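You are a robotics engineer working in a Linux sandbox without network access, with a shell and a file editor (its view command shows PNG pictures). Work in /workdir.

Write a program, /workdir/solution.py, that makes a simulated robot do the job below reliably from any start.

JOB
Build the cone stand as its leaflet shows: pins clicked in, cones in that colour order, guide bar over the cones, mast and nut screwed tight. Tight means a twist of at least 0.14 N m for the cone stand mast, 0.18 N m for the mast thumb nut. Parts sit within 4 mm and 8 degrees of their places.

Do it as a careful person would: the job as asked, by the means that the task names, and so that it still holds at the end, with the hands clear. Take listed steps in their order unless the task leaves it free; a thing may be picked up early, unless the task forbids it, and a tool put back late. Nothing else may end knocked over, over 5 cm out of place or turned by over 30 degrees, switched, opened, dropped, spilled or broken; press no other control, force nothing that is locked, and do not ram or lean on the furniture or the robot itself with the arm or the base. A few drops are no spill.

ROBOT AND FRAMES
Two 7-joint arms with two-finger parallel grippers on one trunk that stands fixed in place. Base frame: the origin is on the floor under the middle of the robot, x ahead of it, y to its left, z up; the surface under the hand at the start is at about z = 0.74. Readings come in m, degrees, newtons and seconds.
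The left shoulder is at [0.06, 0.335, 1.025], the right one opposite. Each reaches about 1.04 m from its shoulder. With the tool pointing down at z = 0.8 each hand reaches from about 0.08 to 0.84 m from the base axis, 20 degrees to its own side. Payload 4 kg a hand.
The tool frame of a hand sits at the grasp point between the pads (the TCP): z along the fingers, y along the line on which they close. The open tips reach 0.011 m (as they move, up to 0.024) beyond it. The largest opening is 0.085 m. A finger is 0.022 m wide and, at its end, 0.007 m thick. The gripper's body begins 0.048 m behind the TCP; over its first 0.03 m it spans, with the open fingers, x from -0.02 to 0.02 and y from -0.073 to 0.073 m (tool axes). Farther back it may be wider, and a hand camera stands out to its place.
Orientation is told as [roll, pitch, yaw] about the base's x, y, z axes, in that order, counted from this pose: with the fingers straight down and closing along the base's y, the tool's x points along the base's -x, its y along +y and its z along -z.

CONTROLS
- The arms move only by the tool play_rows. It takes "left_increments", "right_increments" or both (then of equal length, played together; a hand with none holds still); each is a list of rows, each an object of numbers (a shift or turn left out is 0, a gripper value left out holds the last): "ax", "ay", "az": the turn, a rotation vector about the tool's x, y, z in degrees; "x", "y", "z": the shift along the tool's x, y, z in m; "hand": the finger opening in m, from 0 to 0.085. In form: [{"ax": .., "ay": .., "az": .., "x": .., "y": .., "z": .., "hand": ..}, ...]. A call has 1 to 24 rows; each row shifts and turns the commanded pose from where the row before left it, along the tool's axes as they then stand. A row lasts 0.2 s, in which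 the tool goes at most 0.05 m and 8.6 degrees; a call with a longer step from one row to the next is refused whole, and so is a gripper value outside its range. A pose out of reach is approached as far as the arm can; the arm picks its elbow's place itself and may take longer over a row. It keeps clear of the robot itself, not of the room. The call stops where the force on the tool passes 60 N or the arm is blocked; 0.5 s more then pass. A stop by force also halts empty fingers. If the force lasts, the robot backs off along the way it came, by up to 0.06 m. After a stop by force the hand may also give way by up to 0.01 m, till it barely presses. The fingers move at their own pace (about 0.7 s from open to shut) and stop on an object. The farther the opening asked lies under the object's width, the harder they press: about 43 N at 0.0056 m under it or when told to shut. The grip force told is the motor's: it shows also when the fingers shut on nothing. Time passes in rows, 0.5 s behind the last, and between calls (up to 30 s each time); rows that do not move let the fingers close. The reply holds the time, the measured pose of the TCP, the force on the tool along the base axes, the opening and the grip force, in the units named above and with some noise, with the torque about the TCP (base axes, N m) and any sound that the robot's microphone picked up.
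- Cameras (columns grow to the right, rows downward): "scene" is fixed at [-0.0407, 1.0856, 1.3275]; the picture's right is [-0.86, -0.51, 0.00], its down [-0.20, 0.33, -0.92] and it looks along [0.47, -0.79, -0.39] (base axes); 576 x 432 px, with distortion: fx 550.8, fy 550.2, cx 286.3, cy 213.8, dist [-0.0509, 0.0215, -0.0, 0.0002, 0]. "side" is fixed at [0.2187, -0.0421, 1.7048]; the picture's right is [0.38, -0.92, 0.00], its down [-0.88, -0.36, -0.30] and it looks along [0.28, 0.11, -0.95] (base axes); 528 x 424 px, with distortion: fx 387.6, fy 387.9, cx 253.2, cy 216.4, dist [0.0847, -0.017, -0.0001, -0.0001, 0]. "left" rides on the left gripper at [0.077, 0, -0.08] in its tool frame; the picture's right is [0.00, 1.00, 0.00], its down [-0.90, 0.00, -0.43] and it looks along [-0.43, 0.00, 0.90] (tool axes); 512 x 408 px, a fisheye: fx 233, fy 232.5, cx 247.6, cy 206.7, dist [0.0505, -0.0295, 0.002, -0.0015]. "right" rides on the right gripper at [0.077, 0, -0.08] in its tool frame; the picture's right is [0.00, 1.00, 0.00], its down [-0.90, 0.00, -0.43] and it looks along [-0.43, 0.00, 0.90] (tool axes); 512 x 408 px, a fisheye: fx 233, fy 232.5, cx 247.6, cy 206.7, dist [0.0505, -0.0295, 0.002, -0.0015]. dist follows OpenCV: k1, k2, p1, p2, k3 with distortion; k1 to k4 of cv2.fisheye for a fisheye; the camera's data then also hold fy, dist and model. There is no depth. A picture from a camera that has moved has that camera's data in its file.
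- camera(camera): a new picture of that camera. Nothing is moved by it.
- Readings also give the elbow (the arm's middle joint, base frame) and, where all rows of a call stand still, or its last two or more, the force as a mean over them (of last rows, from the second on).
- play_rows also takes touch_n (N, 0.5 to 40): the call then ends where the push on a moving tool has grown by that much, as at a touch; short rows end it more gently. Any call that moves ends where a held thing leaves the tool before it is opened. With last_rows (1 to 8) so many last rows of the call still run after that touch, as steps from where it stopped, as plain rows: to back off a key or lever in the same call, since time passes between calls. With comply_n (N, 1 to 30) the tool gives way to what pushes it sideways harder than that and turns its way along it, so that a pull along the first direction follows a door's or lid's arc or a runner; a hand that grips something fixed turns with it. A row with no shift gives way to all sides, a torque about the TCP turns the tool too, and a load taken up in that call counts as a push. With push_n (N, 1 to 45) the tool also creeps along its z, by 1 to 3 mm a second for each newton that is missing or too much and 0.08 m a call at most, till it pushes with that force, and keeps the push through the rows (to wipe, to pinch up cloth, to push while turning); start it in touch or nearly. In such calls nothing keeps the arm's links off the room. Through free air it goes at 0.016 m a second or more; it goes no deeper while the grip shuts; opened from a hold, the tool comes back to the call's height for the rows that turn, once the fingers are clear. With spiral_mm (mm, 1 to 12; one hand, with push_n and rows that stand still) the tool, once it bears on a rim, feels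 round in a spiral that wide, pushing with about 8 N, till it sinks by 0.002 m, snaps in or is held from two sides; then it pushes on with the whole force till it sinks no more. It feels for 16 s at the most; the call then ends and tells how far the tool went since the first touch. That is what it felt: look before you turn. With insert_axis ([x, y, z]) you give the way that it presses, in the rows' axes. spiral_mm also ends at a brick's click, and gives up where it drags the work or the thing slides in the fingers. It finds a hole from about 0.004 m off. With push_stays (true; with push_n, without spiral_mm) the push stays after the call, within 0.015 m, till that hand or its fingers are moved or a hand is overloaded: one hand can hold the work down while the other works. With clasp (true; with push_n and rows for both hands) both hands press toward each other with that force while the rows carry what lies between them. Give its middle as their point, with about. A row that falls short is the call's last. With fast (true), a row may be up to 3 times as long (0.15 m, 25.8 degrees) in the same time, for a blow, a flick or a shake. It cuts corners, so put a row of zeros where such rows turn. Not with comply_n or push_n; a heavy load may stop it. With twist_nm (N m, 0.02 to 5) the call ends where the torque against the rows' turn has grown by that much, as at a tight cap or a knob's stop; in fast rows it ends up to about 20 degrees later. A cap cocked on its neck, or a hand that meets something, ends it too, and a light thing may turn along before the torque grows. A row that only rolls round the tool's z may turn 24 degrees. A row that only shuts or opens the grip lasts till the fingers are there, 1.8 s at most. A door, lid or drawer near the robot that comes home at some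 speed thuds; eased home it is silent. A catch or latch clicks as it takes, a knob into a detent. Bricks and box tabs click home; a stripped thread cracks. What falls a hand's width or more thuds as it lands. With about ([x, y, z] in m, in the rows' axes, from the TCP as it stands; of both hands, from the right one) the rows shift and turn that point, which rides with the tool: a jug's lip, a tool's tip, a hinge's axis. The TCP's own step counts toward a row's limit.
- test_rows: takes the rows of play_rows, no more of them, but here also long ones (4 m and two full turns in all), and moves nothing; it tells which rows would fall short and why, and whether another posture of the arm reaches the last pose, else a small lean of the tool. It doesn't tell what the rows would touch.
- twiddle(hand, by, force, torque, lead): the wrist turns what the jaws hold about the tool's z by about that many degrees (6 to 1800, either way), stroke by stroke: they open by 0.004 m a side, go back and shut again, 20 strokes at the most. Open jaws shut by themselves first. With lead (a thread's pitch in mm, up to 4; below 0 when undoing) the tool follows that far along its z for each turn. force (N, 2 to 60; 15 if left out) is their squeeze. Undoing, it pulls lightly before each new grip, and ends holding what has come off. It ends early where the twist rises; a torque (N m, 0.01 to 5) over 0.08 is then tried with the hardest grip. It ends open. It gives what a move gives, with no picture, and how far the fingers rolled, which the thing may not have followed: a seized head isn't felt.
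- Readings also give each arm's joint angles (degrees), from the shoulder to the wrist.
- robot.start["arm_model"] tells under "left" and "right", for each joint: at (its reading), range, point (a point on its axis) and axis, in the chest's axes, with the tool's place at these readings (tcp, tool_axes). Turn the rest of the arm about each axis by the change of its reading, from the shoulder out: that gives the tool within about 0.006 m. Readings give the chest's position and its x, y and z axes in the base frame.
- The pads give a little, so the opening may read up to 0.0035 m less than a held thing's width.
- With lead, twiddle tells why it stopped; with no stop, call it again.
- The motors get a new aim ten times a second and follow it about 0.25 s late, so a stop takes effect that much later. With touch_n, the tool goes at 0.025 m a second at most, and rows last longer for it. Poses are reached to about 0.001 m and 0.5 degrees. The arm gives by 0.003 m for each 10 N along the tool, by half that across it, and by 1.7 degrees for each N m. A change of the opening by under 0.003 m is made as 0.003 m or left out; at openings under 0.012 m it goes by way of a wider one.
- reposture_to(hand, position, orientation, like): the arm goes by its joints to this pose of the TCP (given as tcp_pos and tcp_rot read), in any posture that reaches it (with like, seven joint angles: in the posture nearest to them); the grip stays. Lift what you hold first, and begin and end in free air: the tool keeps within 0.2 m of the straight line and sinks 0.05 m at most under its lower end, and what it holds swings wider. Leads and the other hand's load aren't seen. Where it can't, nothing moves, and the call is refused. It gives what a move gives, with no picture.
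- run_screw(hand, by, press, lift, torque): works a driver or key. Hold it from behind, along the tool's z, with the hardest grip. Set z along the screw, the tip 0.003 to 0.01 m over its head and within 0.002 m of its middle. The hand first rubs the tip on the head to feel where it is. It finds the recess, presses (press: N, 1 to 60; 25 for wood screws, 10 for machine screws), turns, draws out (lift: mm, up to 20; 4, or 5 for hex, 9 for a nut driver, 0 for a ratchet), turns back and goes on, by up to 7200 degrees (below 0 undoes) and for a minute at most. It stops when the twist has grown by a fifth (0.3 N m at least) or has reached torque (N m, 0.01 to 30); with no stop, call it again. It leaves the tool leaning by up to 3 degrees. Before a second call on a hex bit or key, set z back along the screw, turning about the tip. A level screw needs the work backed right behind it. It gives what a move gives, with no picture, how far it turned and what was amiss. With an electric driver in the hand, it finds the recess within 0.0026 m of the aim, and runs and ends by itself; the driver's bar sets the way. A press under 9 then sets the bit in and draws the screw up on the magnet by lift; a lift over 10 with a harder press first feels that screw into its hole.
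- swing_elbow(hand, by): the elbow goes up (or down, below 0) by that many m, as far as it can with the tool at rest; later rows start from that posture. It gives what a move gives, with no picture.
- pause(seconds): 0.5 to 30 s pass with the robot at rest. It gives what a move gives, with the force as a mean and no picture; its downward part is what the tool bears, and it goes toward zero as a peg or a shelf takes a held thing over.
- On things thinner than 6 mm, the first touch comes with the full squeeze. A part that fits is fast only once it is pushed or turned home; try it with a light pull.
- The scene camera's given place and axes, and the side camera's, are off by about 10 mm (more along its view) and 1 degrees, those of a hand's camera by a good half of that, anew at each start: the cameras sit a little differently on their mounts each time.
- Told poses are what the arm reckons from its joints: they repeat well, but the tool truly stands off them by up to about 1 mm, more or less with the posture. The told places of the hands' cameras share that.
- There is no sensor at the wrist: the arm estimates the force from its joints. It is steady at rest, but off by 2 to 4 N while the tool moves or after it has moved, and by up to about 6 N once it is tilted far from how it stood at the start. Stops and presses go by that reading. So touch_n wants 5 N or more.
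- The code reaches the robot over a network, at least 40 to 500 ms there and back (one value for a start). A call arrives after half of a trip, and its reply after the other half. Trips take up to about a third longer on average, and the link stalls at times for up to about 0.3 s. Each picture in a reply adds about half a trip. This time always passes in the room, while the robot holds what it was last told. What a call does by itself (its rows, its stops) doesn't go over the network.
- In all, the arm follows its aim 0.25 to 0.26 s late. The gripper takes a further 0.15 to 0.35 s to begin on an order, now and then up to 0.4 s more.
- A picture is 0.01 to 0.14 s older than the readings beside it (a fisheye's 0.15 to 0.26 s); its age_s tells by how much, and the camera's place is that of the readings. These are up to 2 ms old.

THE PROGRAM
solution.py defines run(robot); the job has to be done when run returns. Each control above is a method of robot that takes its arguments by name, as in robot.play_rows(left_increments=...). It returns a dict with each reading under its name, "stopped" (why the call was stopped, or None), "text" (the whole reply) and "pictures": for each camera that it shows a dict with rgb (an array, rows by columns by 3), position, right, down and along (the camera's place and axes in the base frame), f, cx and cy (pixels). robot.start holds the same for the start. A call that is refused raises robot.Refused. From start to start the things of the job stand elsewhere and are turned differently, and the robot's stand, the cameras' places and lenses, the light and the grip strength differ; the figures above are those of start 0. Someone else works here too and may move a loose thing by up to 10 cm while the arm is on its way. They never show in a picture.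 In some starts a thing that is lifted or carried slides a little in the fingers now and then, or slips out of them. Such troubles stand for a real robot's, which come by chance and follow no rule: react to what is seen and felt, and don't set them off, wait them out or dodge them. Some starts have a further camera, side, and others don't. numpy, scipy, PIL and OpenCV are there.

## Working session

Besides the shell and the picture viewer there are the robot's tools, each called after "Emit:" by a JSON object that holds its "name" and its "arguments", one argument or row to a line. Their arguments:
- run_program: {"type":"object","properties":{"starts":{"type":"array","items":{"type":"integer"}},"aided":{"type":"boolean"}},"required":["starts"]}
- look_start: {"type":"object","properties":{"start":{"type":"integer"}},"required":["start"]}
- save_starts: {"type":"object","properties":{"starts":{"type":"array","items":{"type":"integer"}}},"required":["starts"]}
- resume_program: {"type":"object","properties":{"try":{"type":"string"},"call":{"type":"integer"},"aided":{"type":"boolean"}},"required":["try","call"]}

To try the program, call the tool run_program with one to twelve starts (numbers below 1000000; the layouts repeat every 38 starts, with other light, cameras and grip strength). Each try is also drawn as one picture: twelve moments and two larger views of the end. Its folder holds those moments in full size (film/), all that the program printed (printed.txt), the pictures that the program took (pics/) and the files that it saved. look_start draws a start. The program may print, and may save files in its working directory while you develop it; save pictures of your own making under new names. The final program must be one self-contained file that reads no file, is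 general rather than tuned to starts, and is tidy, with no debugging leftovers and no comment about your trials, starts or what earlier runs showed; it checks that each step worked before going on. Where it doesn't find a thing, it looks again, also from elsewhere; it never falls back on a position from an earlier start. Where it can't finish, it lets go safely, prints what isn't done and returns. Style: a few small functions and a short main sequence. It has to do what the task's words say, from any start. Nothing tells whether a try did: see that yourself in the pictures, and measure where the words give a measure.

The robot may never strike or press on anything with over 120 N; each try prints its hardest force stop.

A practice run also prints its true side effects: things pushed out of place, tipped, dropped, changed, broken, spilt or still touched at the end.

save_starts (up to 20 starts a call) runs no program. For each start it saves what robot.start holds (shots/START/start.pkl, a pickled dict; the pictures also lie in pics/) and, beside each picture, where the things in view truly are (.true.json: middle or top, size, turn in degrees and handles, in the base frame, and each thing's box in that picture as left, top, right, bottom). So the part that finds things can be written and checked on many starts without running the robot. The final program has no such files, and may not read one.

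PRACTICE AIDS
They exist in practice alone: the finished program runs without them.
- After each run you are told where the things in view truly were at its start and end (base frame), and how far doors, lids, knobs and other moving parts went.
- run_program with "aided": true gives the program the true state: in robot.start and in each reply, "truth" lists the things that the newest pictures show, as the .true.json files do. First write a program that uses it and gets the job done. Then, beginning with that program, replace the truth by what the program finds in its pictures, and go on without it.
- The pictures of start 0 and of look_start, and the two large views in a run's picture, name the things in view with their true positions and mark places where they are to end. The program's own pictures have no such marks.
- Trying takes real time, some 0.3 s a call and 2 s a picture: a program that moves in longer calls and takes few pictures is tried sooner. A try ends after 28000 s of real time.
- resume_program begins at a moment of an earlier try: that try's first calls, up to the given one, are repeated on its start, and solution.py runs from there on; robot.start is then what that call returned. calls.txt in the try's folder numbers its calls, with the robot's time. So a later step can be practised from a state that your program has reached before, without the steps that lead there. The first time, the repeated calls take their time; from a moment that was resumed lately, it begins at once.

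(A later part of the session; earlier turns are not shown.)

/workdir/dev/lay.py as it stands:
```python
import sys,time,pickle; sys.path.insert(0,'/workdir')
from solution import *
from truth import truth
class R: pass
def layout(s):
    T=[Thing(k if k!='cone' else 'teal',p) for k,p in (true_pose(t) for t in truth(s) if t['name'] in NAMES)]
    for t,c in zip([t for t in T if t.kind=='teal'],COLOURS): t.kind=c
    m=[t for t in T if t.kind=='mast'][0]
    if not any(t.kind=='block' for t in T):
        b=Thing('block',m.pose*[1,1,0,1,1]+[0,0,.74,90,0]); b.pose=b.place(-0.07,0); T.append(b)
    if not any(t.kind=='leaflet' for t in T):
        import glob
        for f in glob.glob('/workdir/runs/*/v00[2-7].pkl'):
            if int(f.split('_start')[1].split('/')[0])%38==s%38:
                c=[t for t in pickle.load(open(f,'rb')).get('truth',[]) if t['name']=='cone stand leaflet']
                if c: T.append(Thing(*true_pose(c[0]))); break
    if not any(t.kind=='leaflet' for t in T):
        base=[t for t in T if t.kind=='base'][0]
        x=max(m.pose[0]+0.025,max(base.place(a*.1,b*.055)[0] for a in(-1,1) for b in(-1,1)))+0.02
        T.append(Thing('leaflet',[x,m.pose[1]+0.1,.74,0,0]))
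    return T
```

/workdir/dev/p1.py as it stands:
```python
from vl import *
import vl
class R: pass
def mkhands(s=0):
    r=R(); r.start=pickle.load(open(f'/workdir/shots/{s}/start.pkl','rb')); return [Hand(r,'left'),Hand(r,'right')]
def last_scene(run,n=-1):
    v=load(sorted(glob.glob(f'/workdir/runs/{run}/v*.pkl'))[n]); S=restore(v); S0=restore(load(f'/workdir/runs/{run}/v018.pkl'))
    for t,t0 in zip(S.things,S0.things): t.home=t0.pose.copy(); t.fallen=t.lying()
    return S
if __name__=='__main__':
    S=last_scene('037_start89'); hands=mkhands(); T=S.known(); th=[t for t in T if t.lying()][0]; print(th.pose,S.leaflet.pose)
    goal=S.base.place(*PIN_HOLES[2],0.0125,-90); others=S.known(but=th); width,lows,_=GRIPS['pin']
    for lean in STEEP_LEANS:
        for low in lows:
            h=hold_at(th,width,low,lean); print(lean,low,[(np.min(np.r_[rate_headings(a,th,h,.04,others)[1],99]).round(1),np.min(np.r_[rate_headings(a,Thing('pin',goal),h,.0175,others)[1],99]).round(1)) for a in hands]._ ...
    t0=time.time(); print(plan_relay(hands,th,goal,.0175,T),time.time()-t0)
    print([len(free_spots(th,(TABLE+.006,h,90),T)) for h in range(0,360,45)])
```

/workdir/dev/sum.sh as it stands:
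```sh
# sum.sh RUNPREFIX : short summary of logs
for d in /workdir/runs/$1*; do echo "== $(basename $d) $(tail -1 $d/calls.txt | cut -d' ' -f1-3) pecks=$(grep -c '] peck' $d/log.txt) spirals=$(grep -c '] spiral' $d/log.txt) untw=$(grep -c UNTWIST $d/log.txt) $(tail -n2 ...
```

Emit:
{"name": "run_program", "arguments": {
  "starts": [109,111,112,113,114,115,116,117,118,119,120,121],
  "aided": true
}}

```text
start 109: the program ran to its end; ended at 1092 s after 722 calls; force stops 0; side effects: none; picture: runs/042_start109/film.png
truly, at the start (base frame, m): cone stand base middle [0.543, -0.044, 0.748], turned 92.0 degrees; cone holder middle [0.811, 0.317, 0.762], turned 122.0 degrees; hemming thread cone middle [0.499, 0.293, 0.789], turned 104.0 degrees; cone holder middle [0.748, 0.22, 0.762], turned -83.0 degrees; hemming thread cone middle [0.536, 0.21, 0.789], turned 22.0 degrees; cone holder middle [0.666, 0.218, 0.762], turned -50.0 degrees; hemming thread cone middle [0.754, 0.104, 0.789], turned 18.0 degrees; thread guide bar middle [0.728, -0.054, 0.746], turned -117.0 degrees; cone stand mast middle [0.468, 0.119, 0.869], turned 83.0 degrees; spool pin middle [0.612, 0.101, 0.796], turned 83.0 degrees; spool pin middle [0.567, 0.106, 0.796], turned 83.0 degrees; spool pin middle [0.522, 0.112, 0.796], turned 83.0 degrees; mast thumb nut middle [0.715, -0.204, 0.747], turned 80.0 degrees; cone stand leaflet middle [0.326, 0.065, 0.873], turned 90.0 degrees; quilt block frame middle [0.605, -0.335, 0.749], turned 90.0 degrees; pin block middle [0.537, 0.11, 0.753], turned 83.0 degrees
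truly, at the end (base frame, m): cone stand base middle [0.541, -0.044, 0.748], turned 91.0 degrees; cone holder middle [0.562, 0.027, 0.778], turned 93.0 degrees; hemming thread cone middle [0.565, -0.112, 0.81], turned 144.0 degrees; cone holder middle [0.563, -0.043, 0.778], turned -122.0 degrees; hemming thread cone middle [0.562, -0.043, 0.81], turned 2.0 degrees; cone holder middle [0.566, -0.113, 0.778], turned -50.0 degrees; hemming thread cone middle [0.561, 0.027, 0.81], turned -1.0 degrees; thread guide bar middle [0.532, -0.044, 0.952], turned 91.0 degrees; cone stand mast middle [0.504, -0.045, 0.859], turned 95.0 degrees; spool pin middle [0.562, 0.027, 0.787], turned 83.0 degrees; spool pin middle [0.564, -0.043, 0.786], turned -166.0 degrees; spool pin middle [0.566, -0.113, 0.786], turned 82.0 degrees; mast thumb nut middle [0.504, -0.045, 0.966], turned 60.0 degrees; quilt block leaflet middle [0.326, -0.455, 0.873], turned 90.0 degrees; strip patch middle [0.525, -0.55, 0.753], turned 90.0 degrees; strip patch middle [0.51, -0.615, 0.753], turned 90.0 degrees

start 111: the program ran to its end; ended at 1250 s after 763 calls; force stops 0; side effects: none; picture: runs/042_start111/film.png
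truly, at the start (base frame, m): cone stand base middle [0.688, 0.201, 0.748], turned -95.0 degrees; cone holder middle [0.461, 0.094, 0.762], turned -24.0 degrees; hemming thread cone middle [0.611, -0.132, 0.789], turned -103.0 degrees; cone holder middle [0.733, -0.179, 0.762], turned 129.0 degrees; hemming thread cone middle [0.473, -0.053, 0.789], turned -5.0 degrees; cone holder middle [0.744, -0.081, 0.762], turned -154.0 degrees; hemming thread cone middle [0.368, -0.09, 0.789], turned 69.0 degrees; thread guide bar middle [0.496, 0.281, 0.746], turned 126.0 degrees; cone stand mast middle [0.743, 0.034, 0.869], turned -85.0 degrees; spool pin middle [0.598, 0.021, 0.796], turned -85.0 degrees; spool pin middle [0.643, 0.025, 0.796], turned -85.0 degrees; spool pin middle [0.688, 0.029, 0.796], turned -85.0 degrees; mast thumb nut middle [0.672, -0.038, 0.747], turned -109.0 degrees; quilt block frame middle [0.645, 0.485, 0.749], turned -90.0 degrees; pin block middle [0.673, 0.028, 0.753], turned -85.0 degrees; cone stand leaflet middle [0.903, 0.138, 0.873], turned -87.0 degrees
truly, at the end (base frame, m): cone stand base middle [0.688, 0.201, 0.748], turned -95.0 degrees; cone holder middle [0.672, 0.272, 0.778], turned -24.0 degrees; hemming thread cone middle [0.673, 0.272, 0.81], turned -103.0 degrees; cone holder middle [0.66, 0.134, 0.778], turned 129.0 degrees; hemming thread cone middle [0.667, 0.202, 0.81], turned -5.0 degrees; cone holder middle [0.666, 0.203, 0.778], turned -173.0 degrees; hemming thread cone middle [0.66, 0.132, 0.81], turned 69.0 degrees; thread guide bar middle [0.698, 0.2, 0.952], turned -96.0 degrees; cone stand mast middle [0.726, 0.198, 0.859], turned -75.0 degrees; spool pin middle [0.672, 0.273, 0.786], turned -89.0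 degrees; spool pin middle [0.666, 0.203, 0.787], turned -55.0 degrees; spool pin middle [0.66, 0.133, 0.786], turned -77.0 degrees; mast thumb nut middle [0.726, 0.198, 0.966], turned -77.0 degrees; square patch middle [0.545, 0.635, 0.753], turned -90.0 degrees; quilt block frame middle [0.645, 0.485, 0.749], turned -90.0 degrees; strip patch middle [0.575, 0.7, 0.753], turned -90.0 degrees

start 112: the program ran to its end; ended at 2352 s after 1489 calls; force stops 0; side effects: none; picture: runs/042_start112/film.png
truly, at the start (base frame, m): cone stand base middle [0.723, 0.206, 0.748], turned -104.0 degrees; cone holder middle [0.447, -0.043, 0.762], turned 103.0 degrees; hemming thread cone middle [0.588, -0.036, 0.789], turned 91.0 degrees; cone holder middle [0.702, -0.054, 0.762], turned 9.0 degrees; hemming thread cone middle [0.756, -0.157, 0.789], turned -152.0 degrees; cone holder middle [0.613, -0.114, 0.762], turned -178.0 degrees; hemming thread cone middle [0.562, 0.157, 0.789], turned 12.0 degrees; thread guide bar middle [0.517, 0.293, 0.746], turned 30.0 degrees; cone stand mast middle [0.735, 0.05, 0.869], turned -90.0 degrees; spool pin middle [0.59, 0.05, 0.796], turned -90.0 degrees; spool pin middle [0.635, 0.05, 0.796], turned -90.0 degrees; spool pin middle [0.68, 0.05, 0.796], turned -90.0 degrees; mast thumb nut middle [0.41, 0.046, 0.747], turned 44.0 degrees; quilt block frame middle [0.645, 0.485, 0.749], turned -90.0 degrees; pin block middle [0.665, 0.05, 0.753], turned -90.0 degrees; square patch middle [0.545, 0.635, 0.753], turned -90.0 degrees
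truly, at the end (base frame, m): cone stand base middle [0.724, 0.206, 0.748], turned -104.0 degrees; cone holder middle [0.719, 0.28, 0.778], turned 103.0 degrees; hemming thread cone middle [0.719, 0.278, 0.81], turned 92.0 degrees; cone holder middle [0.686, 0.144, 0.778], turned 39.0 degrees; hemming thread cone middle [0.703, 0.213, 0.81], turned -158.0 degrees; cone holder middle [0.702, 0.212, 0.778], turned -167.0 degrees; hemming thread cone middle [0.687, 0.144, 0.81], turned 12.0 degrees; thread guide bar middle [0.732, 0.204, 0.952], turned -102.0 degrees; cone stand mast middle [0.76, 0.198, 0.859], turned -67.0 degrees; spool pin middle [0.718, 0.28, 0.786], turned -89.0 degrees; spool pin middle [0.702, 0.212, 0.786], turned -70.0 degrees; spool pin middle [0.685, 0.144, 0.786], turned -91.0 degrees; mast thumb nut middle [0.76, 0.198, 0.966], turned 27.0 degrees; square patch middle [0.545, 0.635, 0.753], turned -90.0 degrees; quilt block frame middle [0.645, 0.485, 0.749], turned -90.0 degrees; strip patch middle [0.575, 0.7, 0.753], turned -90.0 degrees

start 113: the program ran to its end; ended at 1499 s after 810 calls; force stops 0; side effects: none; picture: runs/042_start113/film.png
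truly, at the start (base frame, m): cone stand base middle [0.71, 0.214, 0.748], turned 111.0 degrees; cone holder middle [0.412, 0.093, 0.762], turned 146.0 degrees; hemming thread cone middle [0.673, -0.095, 0.789], turned -135.0 degrees; cone holder middle [0.569, 0.112, 0.762], turned 20.0 degrees; hemming thread cone middle [0.779, -0.005, 0.789], turned 63.0 degrees; cone holder middle [0.637, -0.209, 0.762], turned -126.0 degrees; hemming thread cone middle [0.485, -0.148, 0.789], turned -145.0 degrees; thread guide bar middle [0.406, 0.243, 0.746], turned -45.0 degrees; cone stand mast middle [0.677, 0.005, 0.869], turned -100.0 degrees; spool pin middle [0.534, 0.029, 0.796], turned -100.0 degrees; spool pin middle [0.578, 0.022, 0.796], turned -100.0 degrees; spool pin middle [0.623, 0.014, 0.796], turned -100.0 degrees; mast thumb nut middle [0.474, 0.006, 0.747], turned -137.0 degrees; pin block middle [0.608, 0.017, 0.753], turned -100.0 degrees; quilt block frame middle [0.645, 0.485, 0.749], turned -90.0 degrees
truly, at the end (base frame, m): cone stand base middle [0.71, 0.214, 0.748], turned 111.0 degrees; cone holder middle [0.756, 0.156, 0.778], turned 142.0 degrees; hemming thread cone middle [0.756, 0.157, 0.81], turned -97.0 degrees; cone holder middle [0.731, 0.222, 0.778], turned 20.0 degrees; hemming thread cone middle [0.819, 0.126, 0.761], turned -46.0 degrees; cone holder middle [0.706, 0.287, 0.778], turned -125.0 degrees; hemming thread cone middle [0.485, -0.148, 0.789], turned -145.0 degrees; thread guide bar middle [0.406, 0.243, 0.746], turned -45.0 degrees; cone stand mast middle [0.675, 0.2, 0.859], turned -77.0 degrees; spool pin middle [0.756, 0.156, 0.786], turned -89.0 degrees; spool pin middle [0.731, 0.222, 0.786], turned 162.0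 degrees; spool pin middle [0.706, 0.287, 0.786], turned -92.0 degrees; mast thumb nut middle [0.474, 0.006, 0.747], turned -137.0 degrees; square patch middle [0.545, 0.635, 0.753], turned -90.0 degrees; quilt block frame middle [0.645, 0.485, 0.749], turned -90.0 degrees; strip patch middle [0.575, 0.7, 0.753], turned -90.0 degrees
Stopped because no hand can bring the teal. Not done: the teal cone, the pink cone, the guide bar, setting the nut on, running the nut down, turning the bar over the cones, screwing the nut tight, the last look

start 114: the program ran to its end; ended at 890 s after 643 calls; force stops 0; side effects: none; picture: runs/042_start114/film.png
truly, at the start (base frame, m): cone stand base middle [0.64, 0.242, 0.748], turned 173.0 degrees; cone holder middle [0.504, -0.136, 0.762], turned -121.0 degrees; hemming thread cone middle [0.722, -0.131, 0.789], turned -26.0 degrees; cone holder middle [0.518, -0.015, 0.762], turned -178.0 degrees; hemming thread cone middle [0.606, -0.113, 0.789], turned -156.0 degrees; cone holder middle [0.465, 0.105, 0.762], turned 31.0 degrees; hemming thread cone middle [0.392, -0.048, 0.789], turned -34.0 degrees; thread guide bar middle [0.381, 0.317, 0.746], turned -7.0 degrees; cone stand mast middle [0.729, 0.084, 0.869], turned -86.0 degrees; spool pin middle [0.585, 0.075, 0.796], turned -86.0 degrees; spool pin middle [0.63, 0.078, 0.796], turned -86.0 degrees; spool pin middle [0.675, 0.081, 0.796], turned -86.0 degrees; mast thumb nut middle [0.638, 0.003, 0.747], turned 75.0 degrees; pin block middle [0.66, 0.08, 0.753], turned -86.0 degrees; quilt block frame middle [0.595, 0.535, 0.749], turned -90.0 degrees
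truly, at the end (base frame, m): cone stand base middle [0.64, 0.241, 0.748], turned 173.0 degrees; cone holder middle [0.572, 0.272, 0.778], turned -122.0 degrees; hemming thread cone middle [0.713, 0.254, 0.81], turned -46.0 degrees; cone holder middle [0.642, 0.264, 0.778], turned -128.0 degrees; hemming thread cone middle [0.642, 0.263, 0.81], turned -156.0 degrees; cone holder middle [0.712, 0.255, 0.778], turned 32.0 degrees; hemming thread cone middle [0.572, 0.271, 0.81], turned -35.0 degrees; thread guide bar middle [0.638, 0.232, 0.952], turned 174.0 degrees; cone stand mast middle [0.635, 0.204, 0.859], turned -85.0 degrees; spool pin middle [0.712, 0.256, 0.786], turned -84.0 degrees; spool pin middle [0.642, 0.264, 0.786], turned -146.0 degrees; spool pin middle [0.573, 0.272, 0.786], turned -83.0 degrees; mast thumb nut middle [0.635, 0.204, 0.966], turned 53.0 degrees; quilt block frame middle [0.595, 0.535, 0.749], turned -90.0 degrees; square patch middle [0.495, 0.685, 0.753], turned -90.0 degrees; strip patch middle [0.525, 0.75, 0.753], turned -90.0 degrees

start 115: the program ran to its end; ended at 932 s after 649 calls; force stops 0; side effects: none; picture: runs/042_start115/film.png
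truly, at the start (base frame, m): cone stand base middle [0.65, 0.171, 0.748], turned -102.0 degrees; cone holder middle [0.327, 0.092, 0.762], turned -176.0 degrees; hemming thread cone middle [0.724, -0.173, 0.789], turned 86.0 degrees; cone holder middle [0.313, -0.049, 0.762], turned 20.0 degrees; hemming thread cone middle [0.641, -0.082, 0.789], turned -117.0 degrees; cone holder middle [0.72, -0.25, 0.762], turned 173.0 degrees; hemming thread cone middle [0.435, -0.204, 0.789], turned -19.0 degrees; thread guide bar middle [0.471, 0.176, 0.746], turned -116.0 degrees; cone stand mast middle [0.676, 0.005, 0.869], turned -86.0 degrees; spool pin middle [0.532, -0.006, 0.796], turned -86.0 degrees; spool pin middle [0.576, -0.003, 0.796], turned -86.0 degrees; spool pin middle [0.621, 0.001, 0.796], turned -86.0 degrees; mast thumb nut middle [0.515, -0.161, 0.747], turned 100.0 degrees; pin block middle [0.606, 0.0, 0.753], turned -86.0 degrees; quilt block frame middle [0.595, 0.435, 0.749], turned -90.0 degrees; cone stand leaflet middle [0.874, 0.035, 0.873], turned -90.0 degrees
truly, at the end (base frame, m): cone stand base middle [0.651, 0.171, 0.748], turned -102.0 degrees; cone holder middle [0.644, 0.244, 0.778], turned -175.0 degrees; hemming thread cone middle [0.645, 0.244, 0.81], turned 87.0 degrees; cone holder middle [0.629, 0.176, 0.778], turned 50.0 degrees; hemming thread cone middle [0.63, 0.175, 0.81], turned -117.0 degrees; cone holder middle [0.615, 0.107, 0.778], turned 173.0 degrees; hemming thread cone middle [0.614, 0.107, 0.81], turned -16.0 degrees; thread guide bar middle [0.66, 0.17, 0.952], turned -103.0 degrees; cone stand mast middle [0.687, 0.164, 0.859], turned -66.0 degrees; spool pin middle [0.643, 0.244, 0.786], turned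 -96.0 degrees; spool pin middle [0.629, 0.176, 0.786], turned -55.0 degrees; spool pin middle [0.615, 0.107, 0.786], turned -85.0 degrees; mast thumb nut middle [0.687, 0.164, 0.966], turned 80.0 degrees; square patch middle [0.495, 0.585, 0.753], turned -90.0 degrees; strip patch middle [0.525, 0.65, 0.753], turned -90.0 degrees; quilt block frame middle [0.595, 0.435, 0.749], turned -90.0 degrees

start 116: the program ran to its end; ended at 1006 s after 688 calls; force stops 0; side effects: none; picture: runs/042_start116/film.png
truly, at the start (base frame, m): cone stand base middle [0.714, 0.297, 0.748], turned -82.0 degrees; cone holder middle [0.556, -0.011, 0.762], turned -109.0 degrees; hemming thread cone middle [0.83, -0.129, 0.789], turned 23.0 degrees; cone holder middle [0.537, 0.227, 0.762], turned -84.0 degrees; hemming thread cone middle [0.641, 0.027, 0.789], turned -106.0 degrees; cone holder middle [0.744, -0.091, 0.762], turned -22.0 degrees; hemming thread cone middle [0.425, 0.039, 0.789], turned 105.0 degrees; thread guide bar middle [0.417, 0.295, 0.746], turned 114.0 degrees; cone stand mast middle [0.732, 0.116, 0.869], turned -101.0 degrees; spool pin middle [0.59, 0.143, 0.796], turned -101.0 degrees; spool pin middle [0.634, 0.135, 0.796], turned -101.0 degrees; spool pin middle [0.678, 0.126, 0.796], turned -101.0 degrees; mast thumb nut middle [0.714, 0.044, 0.747], turned 33.0 degrees; pin block middle [0.664, 0.129, 0.753], turned -101.0 degrees; quilt block frame middle [0.645, 0.535, 0.749], turned -90.0 degrees
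truly, at the end (base frame, m): cone stand base middle [0.714, 0.298, 0.748], turned -82.0 degrees; cone holder middle [0.692, 0.295, 0.778], turned -110.0 degrees; hemming thread cone middle [0.682, 0.363, 0.81], turned 24.0 degrees; cone holder middle [0.683, 0.364, 0.778], turned -83.0 degrees; hemming thread cone middle [0.694, 0.294, 0.81], turned -107.0 degrees; cone holder middle [0.702, 0.225, 0.778], turned 37.0 degrees; hemming thread cone middle [0.702, 0.225, 0.81], turned 105.0 degrees; thread guide bar middle [0.723, 0.299, 0.952], turned -84.0 degrees; cone stand mast middle [0.751, 0.302, 0.859], turned -73.0 degrees; spool pin middle [0.683, 0.364, 0.786], turned -70.0 degrees; spool pin middle [0.692, 0.295, 0.786], turned -40.0 degrees; spool pin middle [0.701, 0.225, 0.786], turned -101.0 degrees; mast thumb nut middle [0.751, 0.302, 0.966], turned -5.0 degrees; square patch middle [0.545, 0.685, 0.753], turned -90.0 degrees; quilt block frame middle [0.645, 0.535, 0.749], turned -90.0 degrees; strip patch middle [0.575, 0.75, 0.753], turned -90.0 degrees

start 117: the program ran to its end; ended at 1197 s after 670 calls; force stops 0; side effects: none; picture: runs/042_start117/film.png
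truly, at the start (base frame, m): cone stand base middle [0.6, 0.137, 0.748], turned -49.0 degrees; cone holder middle [0.358, -0.014, 0.762], turned -45.0 degrees; hemming thread cone middle [0.659, -0.22, 0.789], turned -61.0 degrees; cone holder middle [0.42, -0.181, 0.762], turned -40.0 degrees; hemming thread cone middle [0.668, -0.13, 0.789], turned 118.0 degrees; cone holder middle [0.507, -0.297, 0.762], turned -7.0 degrees; hemming thread cone middle [0.558, -0.19, 0.789], turned -144.0 degrees; thread guide bar middle [0.368, 0.135, 0.746], turned 34.0 degrees; cone stand mast middle [0.712, -0.048, 0.869], turned -89.0 degrees; spool pin middle [0.567, -0.05, 0.796], turned -89.0 degrees; spool pin middle [0.612, -0.05, 0.796], turned -89.0 degrees; spool pin middle [0.657, -0.049, 0.796], turned -89.0 degrees; mast thumb nut middle [0.536, -0.119, 0.747], turned -159.0 degrees; quilt block frame middle [0.595, 0.385, 0.749], turned -90.0 degrees; pin block middle [0.642, -0.049, 0.753], turned -89.0 degrees
truly, at the end (base frame, m): cone stand base middle [0.6, 0.137, 0.748], turned -49.0 degrees; cone holder middle [0.537, 0.176, 0.778], turned -45.0 degrees; hemming thread cone middle [0.538, 0.176, 0.81], turned -60.0 degrees; cone holder middle [0.583, 0.123, 0.778], turned -41.0 degrees; hemming thread cone middle [0.583, 0.123, 0.81], turned 118.0 degrees; cone holder middle [0.629, 0.07, 0.778], turned -6.0 degrees; hemming thread cone middle [0.628, 0.071, 0.81], turned -143.0 degrees; thread guide bar middle [0.607, 0.143, 0.952], turned -50.0 degrees; cone stand mast middle [0.628, 0.162, 0.859], turned -99.0 degrees; spool pin middle [0.537, 0.175, 0.786], turned -40.0 degrees; spool pin middle [0.583, 0.123, 0.786], turned -90.0 degrees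; spool pin middle [0.629, 0.07, 0.786], turned -89.0 degrees; mast thumb nut middle [0.628, 0.162, 0.966], turned 178.0 degrees; square patch middle [0.495, 0.535, 0.753], turned -90.0 degrees; strip patch middle [0.525, 0.6, 0.753], turned -90.0 degrees; strip patch middle [0.54, 0.665, 0.753], turned -90.0 degrees

start 118: the program ran to its end; ended at 968 s after 690 calls; force stops 0; side effects: none; picture: runs/042_start118/film.png
truly, at the start (base frame, m): cone stand base middle [0.671, 0.296, 0.748], turned -76.0 degrees; cone holder middle [0.39, 0.153, 0.762], turned -179.0 degrees; hemming thread cone middle [0.611, -0.101, 0.789], turned -162.0 degrees; cone holder middle [0.479, 0.054, 0.762], turned 165.0 degrees; hemming thread cone middle [0.535, -0.154, 0.789], turned -91.0 degrees; cone holder middle [0.713, -0.06, 0.762], turned 92.0 degrees; hemming thread cone middle [0.455, -0.126, 0.789], turned 136.0 degrees; thread guide bar middle [0.455, 0.33, 0.746], turned 25.0 degrees; cone stand mast middle [0.715, 0.114, 0.869], turned -92.0 degrees; spool pin middle [0.57, 0.118, 0.796], turned -92.0 degrees; spool pin middle [0.615, 0.117, 0.796], turned -92.0 degrees; spool pin middle [0.66, 0.116, 0.796], turned -92.0 degrees; mast thumb nut middle [0.43, 0.221, 0.747], turned 66.0 degrees; pin block middle [0.645, 0.116, 0.753], turned -92.0 degrees; quilt block frame middle [0.595, 0.535, 0.749], turned -90.0 degrees
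truly, at the end (base frame, m): cone stand base middle [0.671, 0.296, 0.748], turned -76.0 degrees; cone holder middle [0.632, 0.359, 0.778], turned -177.0 degrees; hemming thread cone middle [0.632, 0.359, 0.81], turned -160.0 degrees; cone holder middle [0.649, 0.291, 0.778], turned 176.0 degrees; hemming thread cone middle [0.65, 0.291, 0.81], turned -90.0 degrees; cone holder middle [0.666, 0.223, 0.778], turned 23.0 degrees; hemming thread cone middle [0.667, 0.223, 0.81], turned 136.0 degrees; thread guide bar middle [0.679, 0.299, 0.952], turned -78.0 degrees; cone stand mast middle [0.707, 0.306, 0.859], turned -72.0 degrees; spool pin middle [0.632, 0.359, 0.786], turned -73.0 degrees; spool pin middle [0.649, 0.291, 0.786], turned -42.0 degrees; spool pin middle [0.666, 0.223, 0.786], turned -92.0 degrees; mast thumb nut middle [0.707, 0.306, 0.966], turned 22.0 degrees; quilt block frame middle [0.595, 0.535, 0.749], turned -90.0 degrees; square patch middle [0.495, 0.685, 0.753], turned -90.0 degrees; strip patch middle [0.525, 0.75, 0.753], turned -90.0 degrees

start 119: the program ran to its end; ended at 1106 s after 691 calls; force stops 0; side effects: none; picture: runs/042_start119/film.png
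truly, at the start (base frame, m): cone stand base middle [0.63, 0.172, 0.748], turned 119.0 degrees; cone holder middle [0.392, 0.108, 0.762], turned 100.0 degrees; hemming thread cone middle [0.509, -0.108, 0.789], turned -168.0 degrees; cone holder middle [0.657, -0.159, 0.762], turned 32.0 degrees; hemming thread cone middle [0.788, -0.231, 0.789], turned -30.0 degrees; cone holder middle [0.664, -0.254, 0.762], turned 46.0 degrees; hemming thread cone middle [0.363, -0.063, 0.789], turned -15.0 degrees; thread guide bar middle [0.402, 0.259, 0.746], turned -41.0 degrees; cone stand mast middle [0.681, -0.009, 0.869], turned -89.0 degrees; spool pin middle [0.536, -0.012, 0.796], turned -89.0 degrees; spool pin middle [0.581, -0.011, 0.796], turned -89.0 degrees; spool pin middle [0.626, -0.01, 0.796], turned -89.0 degrees; mast thumb nut middle [0.445, -0.176, 0.747], turned -172.0 degrees; quilt block frame middle [0.595, 0.435, 0.749], turned -90.0 degrees; pin block middle [0.611, -0.01, 0.753], turned -89.0 degrees; square patch middle [0.495, 0.585, 0.753], turned -90.0 degrees
truly, at the end (base frame, m): cone stand base middle [0.63, 0.172, 0.748], turned 119.0 degrees; cone holder middle [0.683, 0.122, 0.778], turned 99.0 degrees; hemming thread cone middle [0.683, 0.122, 0.81], turned -168.0 degrees; cone holder middle [0.649, 0.183, 0.778], turned 2.0 degrees; hemming thread cone middle [0.648, 0.184, 0.81], turned -94.0 degrees; cone holder middle [0.615, 0.244, 0.778], turned 63.0 degrees; hemming thread cone middle [0.615, 0.244, 0.81], turned -15.0 degrees; thread guide bar middle [0.621, 0.168, 0.952], turned 120.0 degrees; cone stand mast middle [0.597, 0.154, 0.859], turned -88.0 degrees; spool pin middle [0.683, 0.122, 0.786], turned -88.0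 degrees; spool pin middle [0.649, 0.183, 0.786], turned 171.0 degrees; spool pin middle [0.615, 0.244, 0.786], turned -87.0 degrees; mast thumb nut middle [0.597, 0.154, 0.966], turned -179.0 degrees; square patch middle [0.495, 0.585, 0.753], turned -90.0 degrees; strip patch middle [0.525, 0.65, 0.753], turned -90.0 degrees; quilt block frame middle [0.595, 0.435, 0.749], turned -90.0 degrees

start 120: the program ran to its end; ended at 879 s after 630 calls; force stops 0; side effects: none; picture: runs/042_start120/film.png
truly, at the start (base frame, m): cone stand base middle [0.7, 0.129, 0.748], turned 56.0 degrees; cone holder middle [0.767, -0.238, 0.762], turned -2.0 degrees; hemming thread cone middle [0.492, -0.139, 0.789], turned 173.0 degrees; cone holder middle [0.762, -0.136, 0.762], turned 41.0 degrees; hemming thread cone middle [0.458, -0.31, 0.789], turned -11.0 degrees; cone holder middle [0.619, -0.15, 0.762], turned 105.0 degrees; hemming thread cone middle [0.47, 0.043, 0.789], turned 50.0 degrees; thread guide bar middle [0.474, 0.202, 0.746], turned 144.0 degrees; cone stand mast middle [0.749, -0.029, 0.869], turned -84.0 degrees; spool pin middle [0.605, -0.043, 0.796], turned -84.0 degrees; spool pin middle [0.65, -0.039, 0.796], turned -84.0 degrees; spool pin middle [0.695, -0.034, 0.796], turned -84.0 degrees; mast thumb nut middle [0.456, -0.059, 0.747], turned 21.0 degrees; quilt block frame middle [0.645, 0.385, 0.749], turned -90.0 degrees; square patch middle [0.545, 0.535, 0.753], turned -90.0 degrees; pin block middle [0.68, -0.036, 0.753], turned -84.0 degrees
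truly, at the end (base frame, m): cone stand base middle [0.699, 0.129, 0.748], turned 56.0 degrees; cone holder middle [0.757, 0.174, 0.778], turned -15.0 degrees; hemming thread cone middle [0.677, 0.059, 0.81], turned 174.0 degrees; cone holder middle [0.717, 0.117, 0.778], turned 40.0 degrees; hemming thread cone middle [0.717, 0.118, 0.81], turned -10.0 degrees; cone holder middle [0.678, 0.059, 0.778], turned 104.0 degrees; hemming thread cone middle [0.756, 0.175, 0.81], turned 30.0 degrees; thread guide bar middle [0.692, 0.135, 0.952], turned 57.0 degrees; cone stand mast middle [0.668, 0.15, 0.859], turned -81.0 degrees; spool pin middle [0.678, 0.059, 0.786], turned -84.0 degrees; spool pin middle [0.718, 0.117, 0.786], turned -7.0 degrees; spool pin middle [0.757, 0.175, 0.786], turned -84.0 degrees; mast thumb nut middle [0.668, 0.15, 0.966], turned -3.0 degrees; square patch middle [0.545, 0.535, 0.753], turned -90.0 degrees; strip patch middle [0.575, 0.6, 0.753], turned -90.0 degrees; strip patch middle [0.59, 0.665, 0.753], turned -90.0 degrees

start 121: the program ran to its end; ended at 1022 s after 699 calls; force stops 0; side effects: none; picture: runs/042_start121/film.png
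truly, at the start (base frame, m): cone stand base middle [0.593, 0.172, 0.748], turned 5.0 degrees; cone holder middle [0.502, -0.23, 0.762], turned 7.0 degrees; hemming thread cone middle [0.373, -0.101, 0.789], turned 108.0 degrees; cone holder middle [0.811, -0.276, 0.762], turned 142.0 degrees; hemming thread cone middle [0.528, -0.13, 0.789], turned 118.0 degrees; cone holder middle [0.662, -0.127, 0.762], turned -84.0 degrees; hemming thread cone middle [0.674, -0.215, 0.789], turned -91.0 degrees; thread guide bar middle [0.375, 0.162, 0.746], turned 127.0 degrees; cone stand mast middle [0.653, -0.025, 0.869], turned -88.0 degrees; spool pin middle [0.508, -0.031, 0.796], turned -88.0 degrees; spool pin middle [0.553, -0.029, 0.796], turned -88.0 degrees; spool pin middle [0.598, -0.027, 0.796], turned -88.0 degrees; mast thumb nut middle [0.407, -0.173, 0.747], turned -171.0 degrees; pin block middle [0.583, -0.028, 0.753], turned -88.0 degrees; quilt block frame middle [0.595, 0.385, 0.749], turned -90.0 degrees; cone stand leaflet middle [0.875, 0.053, 0.873], turned -92.0 degrees
truly, at the end (base frame, m): cone stand base middle [0.593, 0.172, 0.748], turned 5.0 degrees; cone holder middle [0.524, 0.144, 0.778], turned 7.0 degrees; hemming thread cone middle [0.524, 0.145, 0.81], turned 108.0 degrees; cone holder middle [0.664, 0.155, 0.778], turned 151.0 degrees; hemming thread cone middle [0.594, 0.151, 0.81], turned 147.0 degrees; cone holder middle [0.594, 0.15, 0.778], turned -34.0 degrees; hemming thread cone middle [0.663, 0.155, 0.81], turned -86.0 degrees; thread guide bar middle [0.591, 0.182, 0.952], turned 3.0 degrees; cone stand mast middle [0.59, 0.21, 0.859], turned -88.0 degrees; spool pin middle [0.525, 0.145, 0.786], turned -97.0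 degrees; spool pin middle [0.595, 0.15, 0.786], turned -77.0 degrees; spool pin middle [0.664, 0.156, 0.786], turned -89.0 degrees; mast thumb nut middle [0.59, 0.21, 0.966], turned 177.0 degrees; square patch middle [0.495, 0.535, 0.753], turned -90.0 degrees; strip patch middle [0.525, 0.6, 0.753], turned -90.0 degrees; strip patch middle [0.54, 0.665, 0.753], turned -90.0 degrees
```

```bash
cd /workdir; sh dev/sum.sh 042 12 | sed -E 's/stopped in row [0-9]+ \([a-z]+ hand\): //; s/; the commanded pose is now the measured one//' | cut -c1-150
```

```text
== 042_start109 722 1092.0 s pecks=21 spirals=0 untw=4 
[718] SETBACK the nut has been moved
== 042_start111 763 1250.1 s pecks=13 spirals=0 untw=3 
[637] SETBACK the orange has been moved
== 042_start112 1489 2352.2 s pecks=15 spirals=0 untw=18 
[695] STOPPED 697.2 the held thing left the tool [ 0.541  0.135  0.945  8.126 14.8  ] [ 0.7 -0.7
[695] SETBACK the nut slipped out of the fingers
[773] STOPPED 775.5 the held thing left the tool [ 0.543  0.185  0.796 40.126 24.8  ] [ 0.3 -1.8
[773] SETBACK the nut slipped out of the fingers
[869] SETBACK the nut is upside down, for its thread doesn't catch
[929] set down -0.4
[1048]    fallen nut [0.951 0.662] [  0.5     0.041   0.756   2.06  183.298] ('L', [0.3, 0.6, 1.4], 'tilt', 180)
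[1048] relay nut inf 19.2 [ 0.54  -0.02   0.752 90.    90.   ] left [-0.005  0.     0.014] 135 -177.93
[1082] set down -0.7
[1222]    fallen nut [0.85  0.565] [ 0.54  -0.021  0.753 87.493 89.158] ('L', [0.5, 0.6, 0.8], 'tilt', 90)
[1222] relay nut 3.5 3.0 [  0.52   -0.02    0.74  166.448   0.   ] right [-0.004  0.     0.013] 55 -92.50
[1253] set down -0.5
== 042_start113 810 1499.1 s pecks=8 spirals=0 untw=10 Stopped because no hand can bring the teal. Not done: the teal cone, the pink cone, the guide b
[449] SETBACK the holder has been moved
[694] STOPPED 697.0 the held thing left the tool [  0.802   0.071   1.018 -50.2    35.   ] [1.4 
[694] SETBACK the teal slipped out of the fingers
[837]    fallen teal [0.47  0.343] [  0.804   0.082   0.786 256.554 111.594] ('L', [-4.2, 0.4, 7.2], 'tilt', 97)
[837] SETBACK no hand can bring the teal
[964]    fallen teal [0.475 0.358] [  0.807   0.081   0.783 259.305 109.607] ('L', [-3.3, -0.1, 5.5], 'tilt', 97)
[964] SETBACK no hand can bring the teal
[1099]    fallen teal [0.445 0.351] [  0.806   0.081   0.786 256.448 115.224] ('L', [-2.1, -1.8, 4.1], 'tilt', 97)
[1099] SETBACK no hand can bring the teal
[1232]    fallen teal [0.488 0.373] [  0.808   0.08    0.783 258.495 112.787] ('L', [-1.5, -1.5, 2.8], 'tilt', 97)
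[1232] SETBACK no hand can bring the teal
[1359]    fallen teal [0.485 0.398] [  0.809   0.08    0.783 258.956 112.629] ('L', [-1.8, -1.6, 3.1], 'tilt', 97)
== 042_start114 643 890.0 s pecks=18 spirals=0 untw=1 
== 042_start115 649 931.9 s pecks=15 spirals=0 untw=1 
== 042_start116 688 1006.0 s pecks=14 spirals=0 untw=0 
== 042_start117 670 1197.0 s pecks=13 spirals=0 untw=4 
[727] SETBACK the nut has been moved
== 042_start118 690 967.6 s pecks=13 spirals=0 untw=2 
[491] SETBACK the holder has been moved
== 042_start119 691 1106.0 s pecks=12 spirals=0 untw=4 
[530] STOPPED 532.4 the held thing left the tool [  0.59   -0.07    0.892 -54.315  25.   ] [ 0.9
[530] SETBACK the holder slipped out of the fingers
== 042_start120 630 879.0 s pecks=14 spirals=0 untw=1 
== 042_start121 699 1022.4 s pecks=12 spirals=0 untw=3 
[636] STOPPED 638.0 the held thing left the tool [0.37  0.154 0.845 5.6   0.   ] [ 0.  -0.1 -1.1
[636] SETBACK the bar slipped out of the fingers
```

View /workdir/runs/042_start113/film.png

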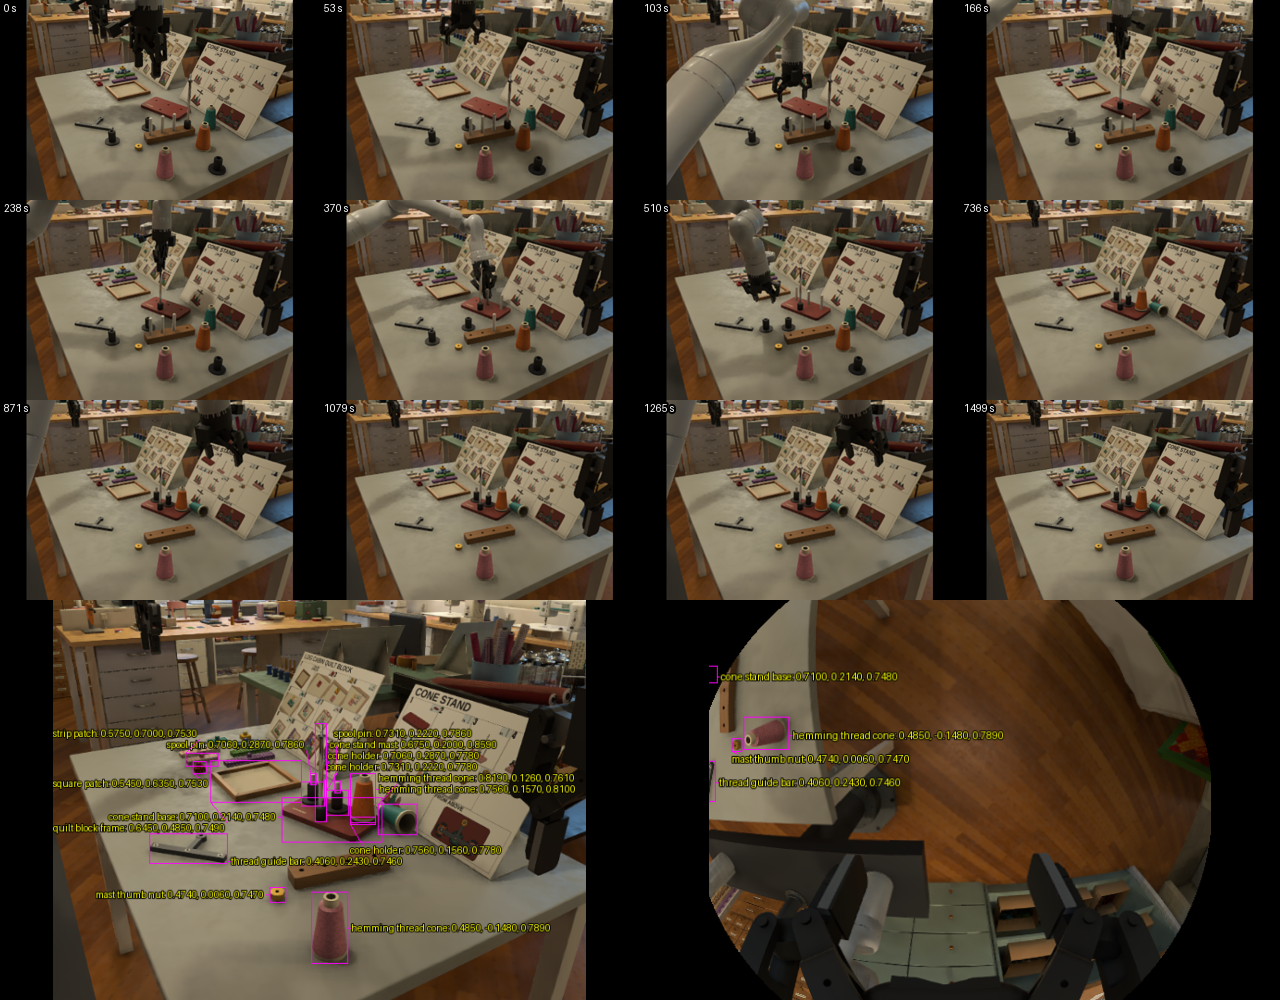

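```bash
cd /workdir && cat dev/mc.py; nproc; sed -n 40,60p dev/vl.py
```

```text
from lay import *
from p1 import mkhands as _
import solution as so
SEQ=[('mast',MAST_HOLE,.011,.005)]+[('pin',h,.0125,.0035) for h in PIN_HOLES]+[('holder',h,.016,.07) for h in PIN_HOLES]+[(c,h,.021,.065) for c,h in zip(COLOURS,PIN_HOLES)]+[('bar',MAST_HOLE,.206,.026),('nut',MAST_HOLE,.224,.008)]
def case(seed,steps=range(10)):
    rnd=np.random.default_rng(seed); s=seed%38
    r=R(); r.start=pickle.load(open(f'/workdir/shots/{s}/start.pkl','rb')); hands=[Hand(r,'left'),Hand(r,'right')]
    T=layout(s); [setattr(t,'home',t.pose.copy()) for t in T]; base=[t for t in T if t.kind=='base'][0]; n=rnd.choice(list(steps))
    for k,h,z,rim in SEQ[:n+1]:
        c=[t for t in T if t.kind==k and not t.seat]
        if not c: return None
        th=min(c,key=lambda t:np.linalg.norm(t.pose[:2]-base.pose[:2]*[0.6,1])); goal=base.place(*h,z,-90); src=th.pose.copy(); th.pose=goal-UP*.0065*(k=='pin'); th.seat=True
    th.seat=None; th.fallen=True; others=[t for t in T if t is not th]; z,lean=LYING[k]; skin=np.concatenate([np.concatenate(rings(sl,.006,.004,16)) for sl in th.slabs])
    def put(m,hd,up): th.pose=np.r_[m+axes(hd)[:2,0]*th.height/2,TABLE+z+up,hd,lean]; return min(o.distance(th.world(skin)).min() for o in others if not(up and o is base))
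    for _ in range(200):
        m=src[:2]+(goal-src)[:2]*rnd.uniform(.1,1.05)+rnd.normal(0,.075 if k=='mast' else .035,2); hd=rnd.uniform(0,360)
        up=.016*(outline_distance(base.slabs[0],base.local(np.r_[m,.75]),.01)<-.005)
        if put(m,hd,up)>.0003: break
    else: return None
    tag='B' if up else 'T'
    if k=='pin' and not up and rnd.random()<.6:
        way=axes(hd)[:2,1]
        for _ in range(60):
            if put(m+way*.002,hd,0)<.0003:
                o=min(others,key=lambda o:o.distance(th.world(skin)).min()); tag='C'
                if o.kind in('base','block','leaflet'):
                    d=(o.pose[3]-hd+45)%90-45
                    if abs(d)<35:
                        hd+=d; way=axes(hd)[:2,1]; tag='E'
                        for _ in range(60):
                            if put(m+way*.0005,hd,0)<.0003: break
                            m=m+way*.0005
                break
            m=m+way*.002
        put(m,hd,0)
    return hands,th,others,goal,rim+.014,tag
if __name__=='__main__':
    for seed in range(int(sys.argv[1]),int(sys.argv[2])):
        c=case(seed)
        if not c: continue
        hands,th,others,goal,rise,tag=c; t0=time.time()
        takes=list(grasps(hands,th,others)); d=plan_transfer(th,takes,goal,rise,others)[0]
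        r=plan_relay(hands,th,takes,goal,rise,others) if d>12 or th.kind not in BLOCK_SEATS else (np.nan,)
        print(seed,th.kind,tag,'takes',len(takes),f'direct {d:.1f} relay {r[0]:.1f}','FAIL' if not takes else 'STUCK' if np.nanmin([d,r[0]])==np.inf else 'ok',th.world(UP[:3]*th.height/2)[:2].round(2),f'{time.time()-t0:.0f}s',flush=True)
2
            if 0<=u<im.shape[1] and 0<=r<im.shape[0]: im[r,u]=(0,255,0) if s>.5 else (255,0,255)
    if crop is not None:
        u,r=((view.pixels(view.seen(crop[0]))+.5)*sc).astype(int); h=crop[1]; im=np.pad(im,((h,h),(h,h),(0,0)))[max(r,0):max(r,0)+2*h,max(u,0):max(u,0)+2*h]; im=cv2.resize(im,(2*h,2*h))
    return im
DEV=True
def restore(v):
    """Scene as believed at recorded view v."""
    hs=[H(),H()]
    for h,m in zip(hs,v['mounts']): h.mount=m.copy()
    S=Scene(None,hs)
    for t,(k,p,seat),lost in zip(S.things,v['things'],v['lost']):
        t.pose=p.copy(); t.lost=lost; t.home=p.copy()
        if not seat: t.seat=None
        elif seat=='base': t.seat=(S.base,tuple(np.r_[S.base.local(p[:3]),-90]))
    return S
def recorded(run,label,first=0,count=10):
    out=[]
    for f in sorted(glob.glob(f'/workdir/runs/{run}/v*.pkl'))[first:]:
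        v=load(f); v['n']=int(f[-7:-4])
        if v['label']==label: out.append(v)
        elif out: break
```

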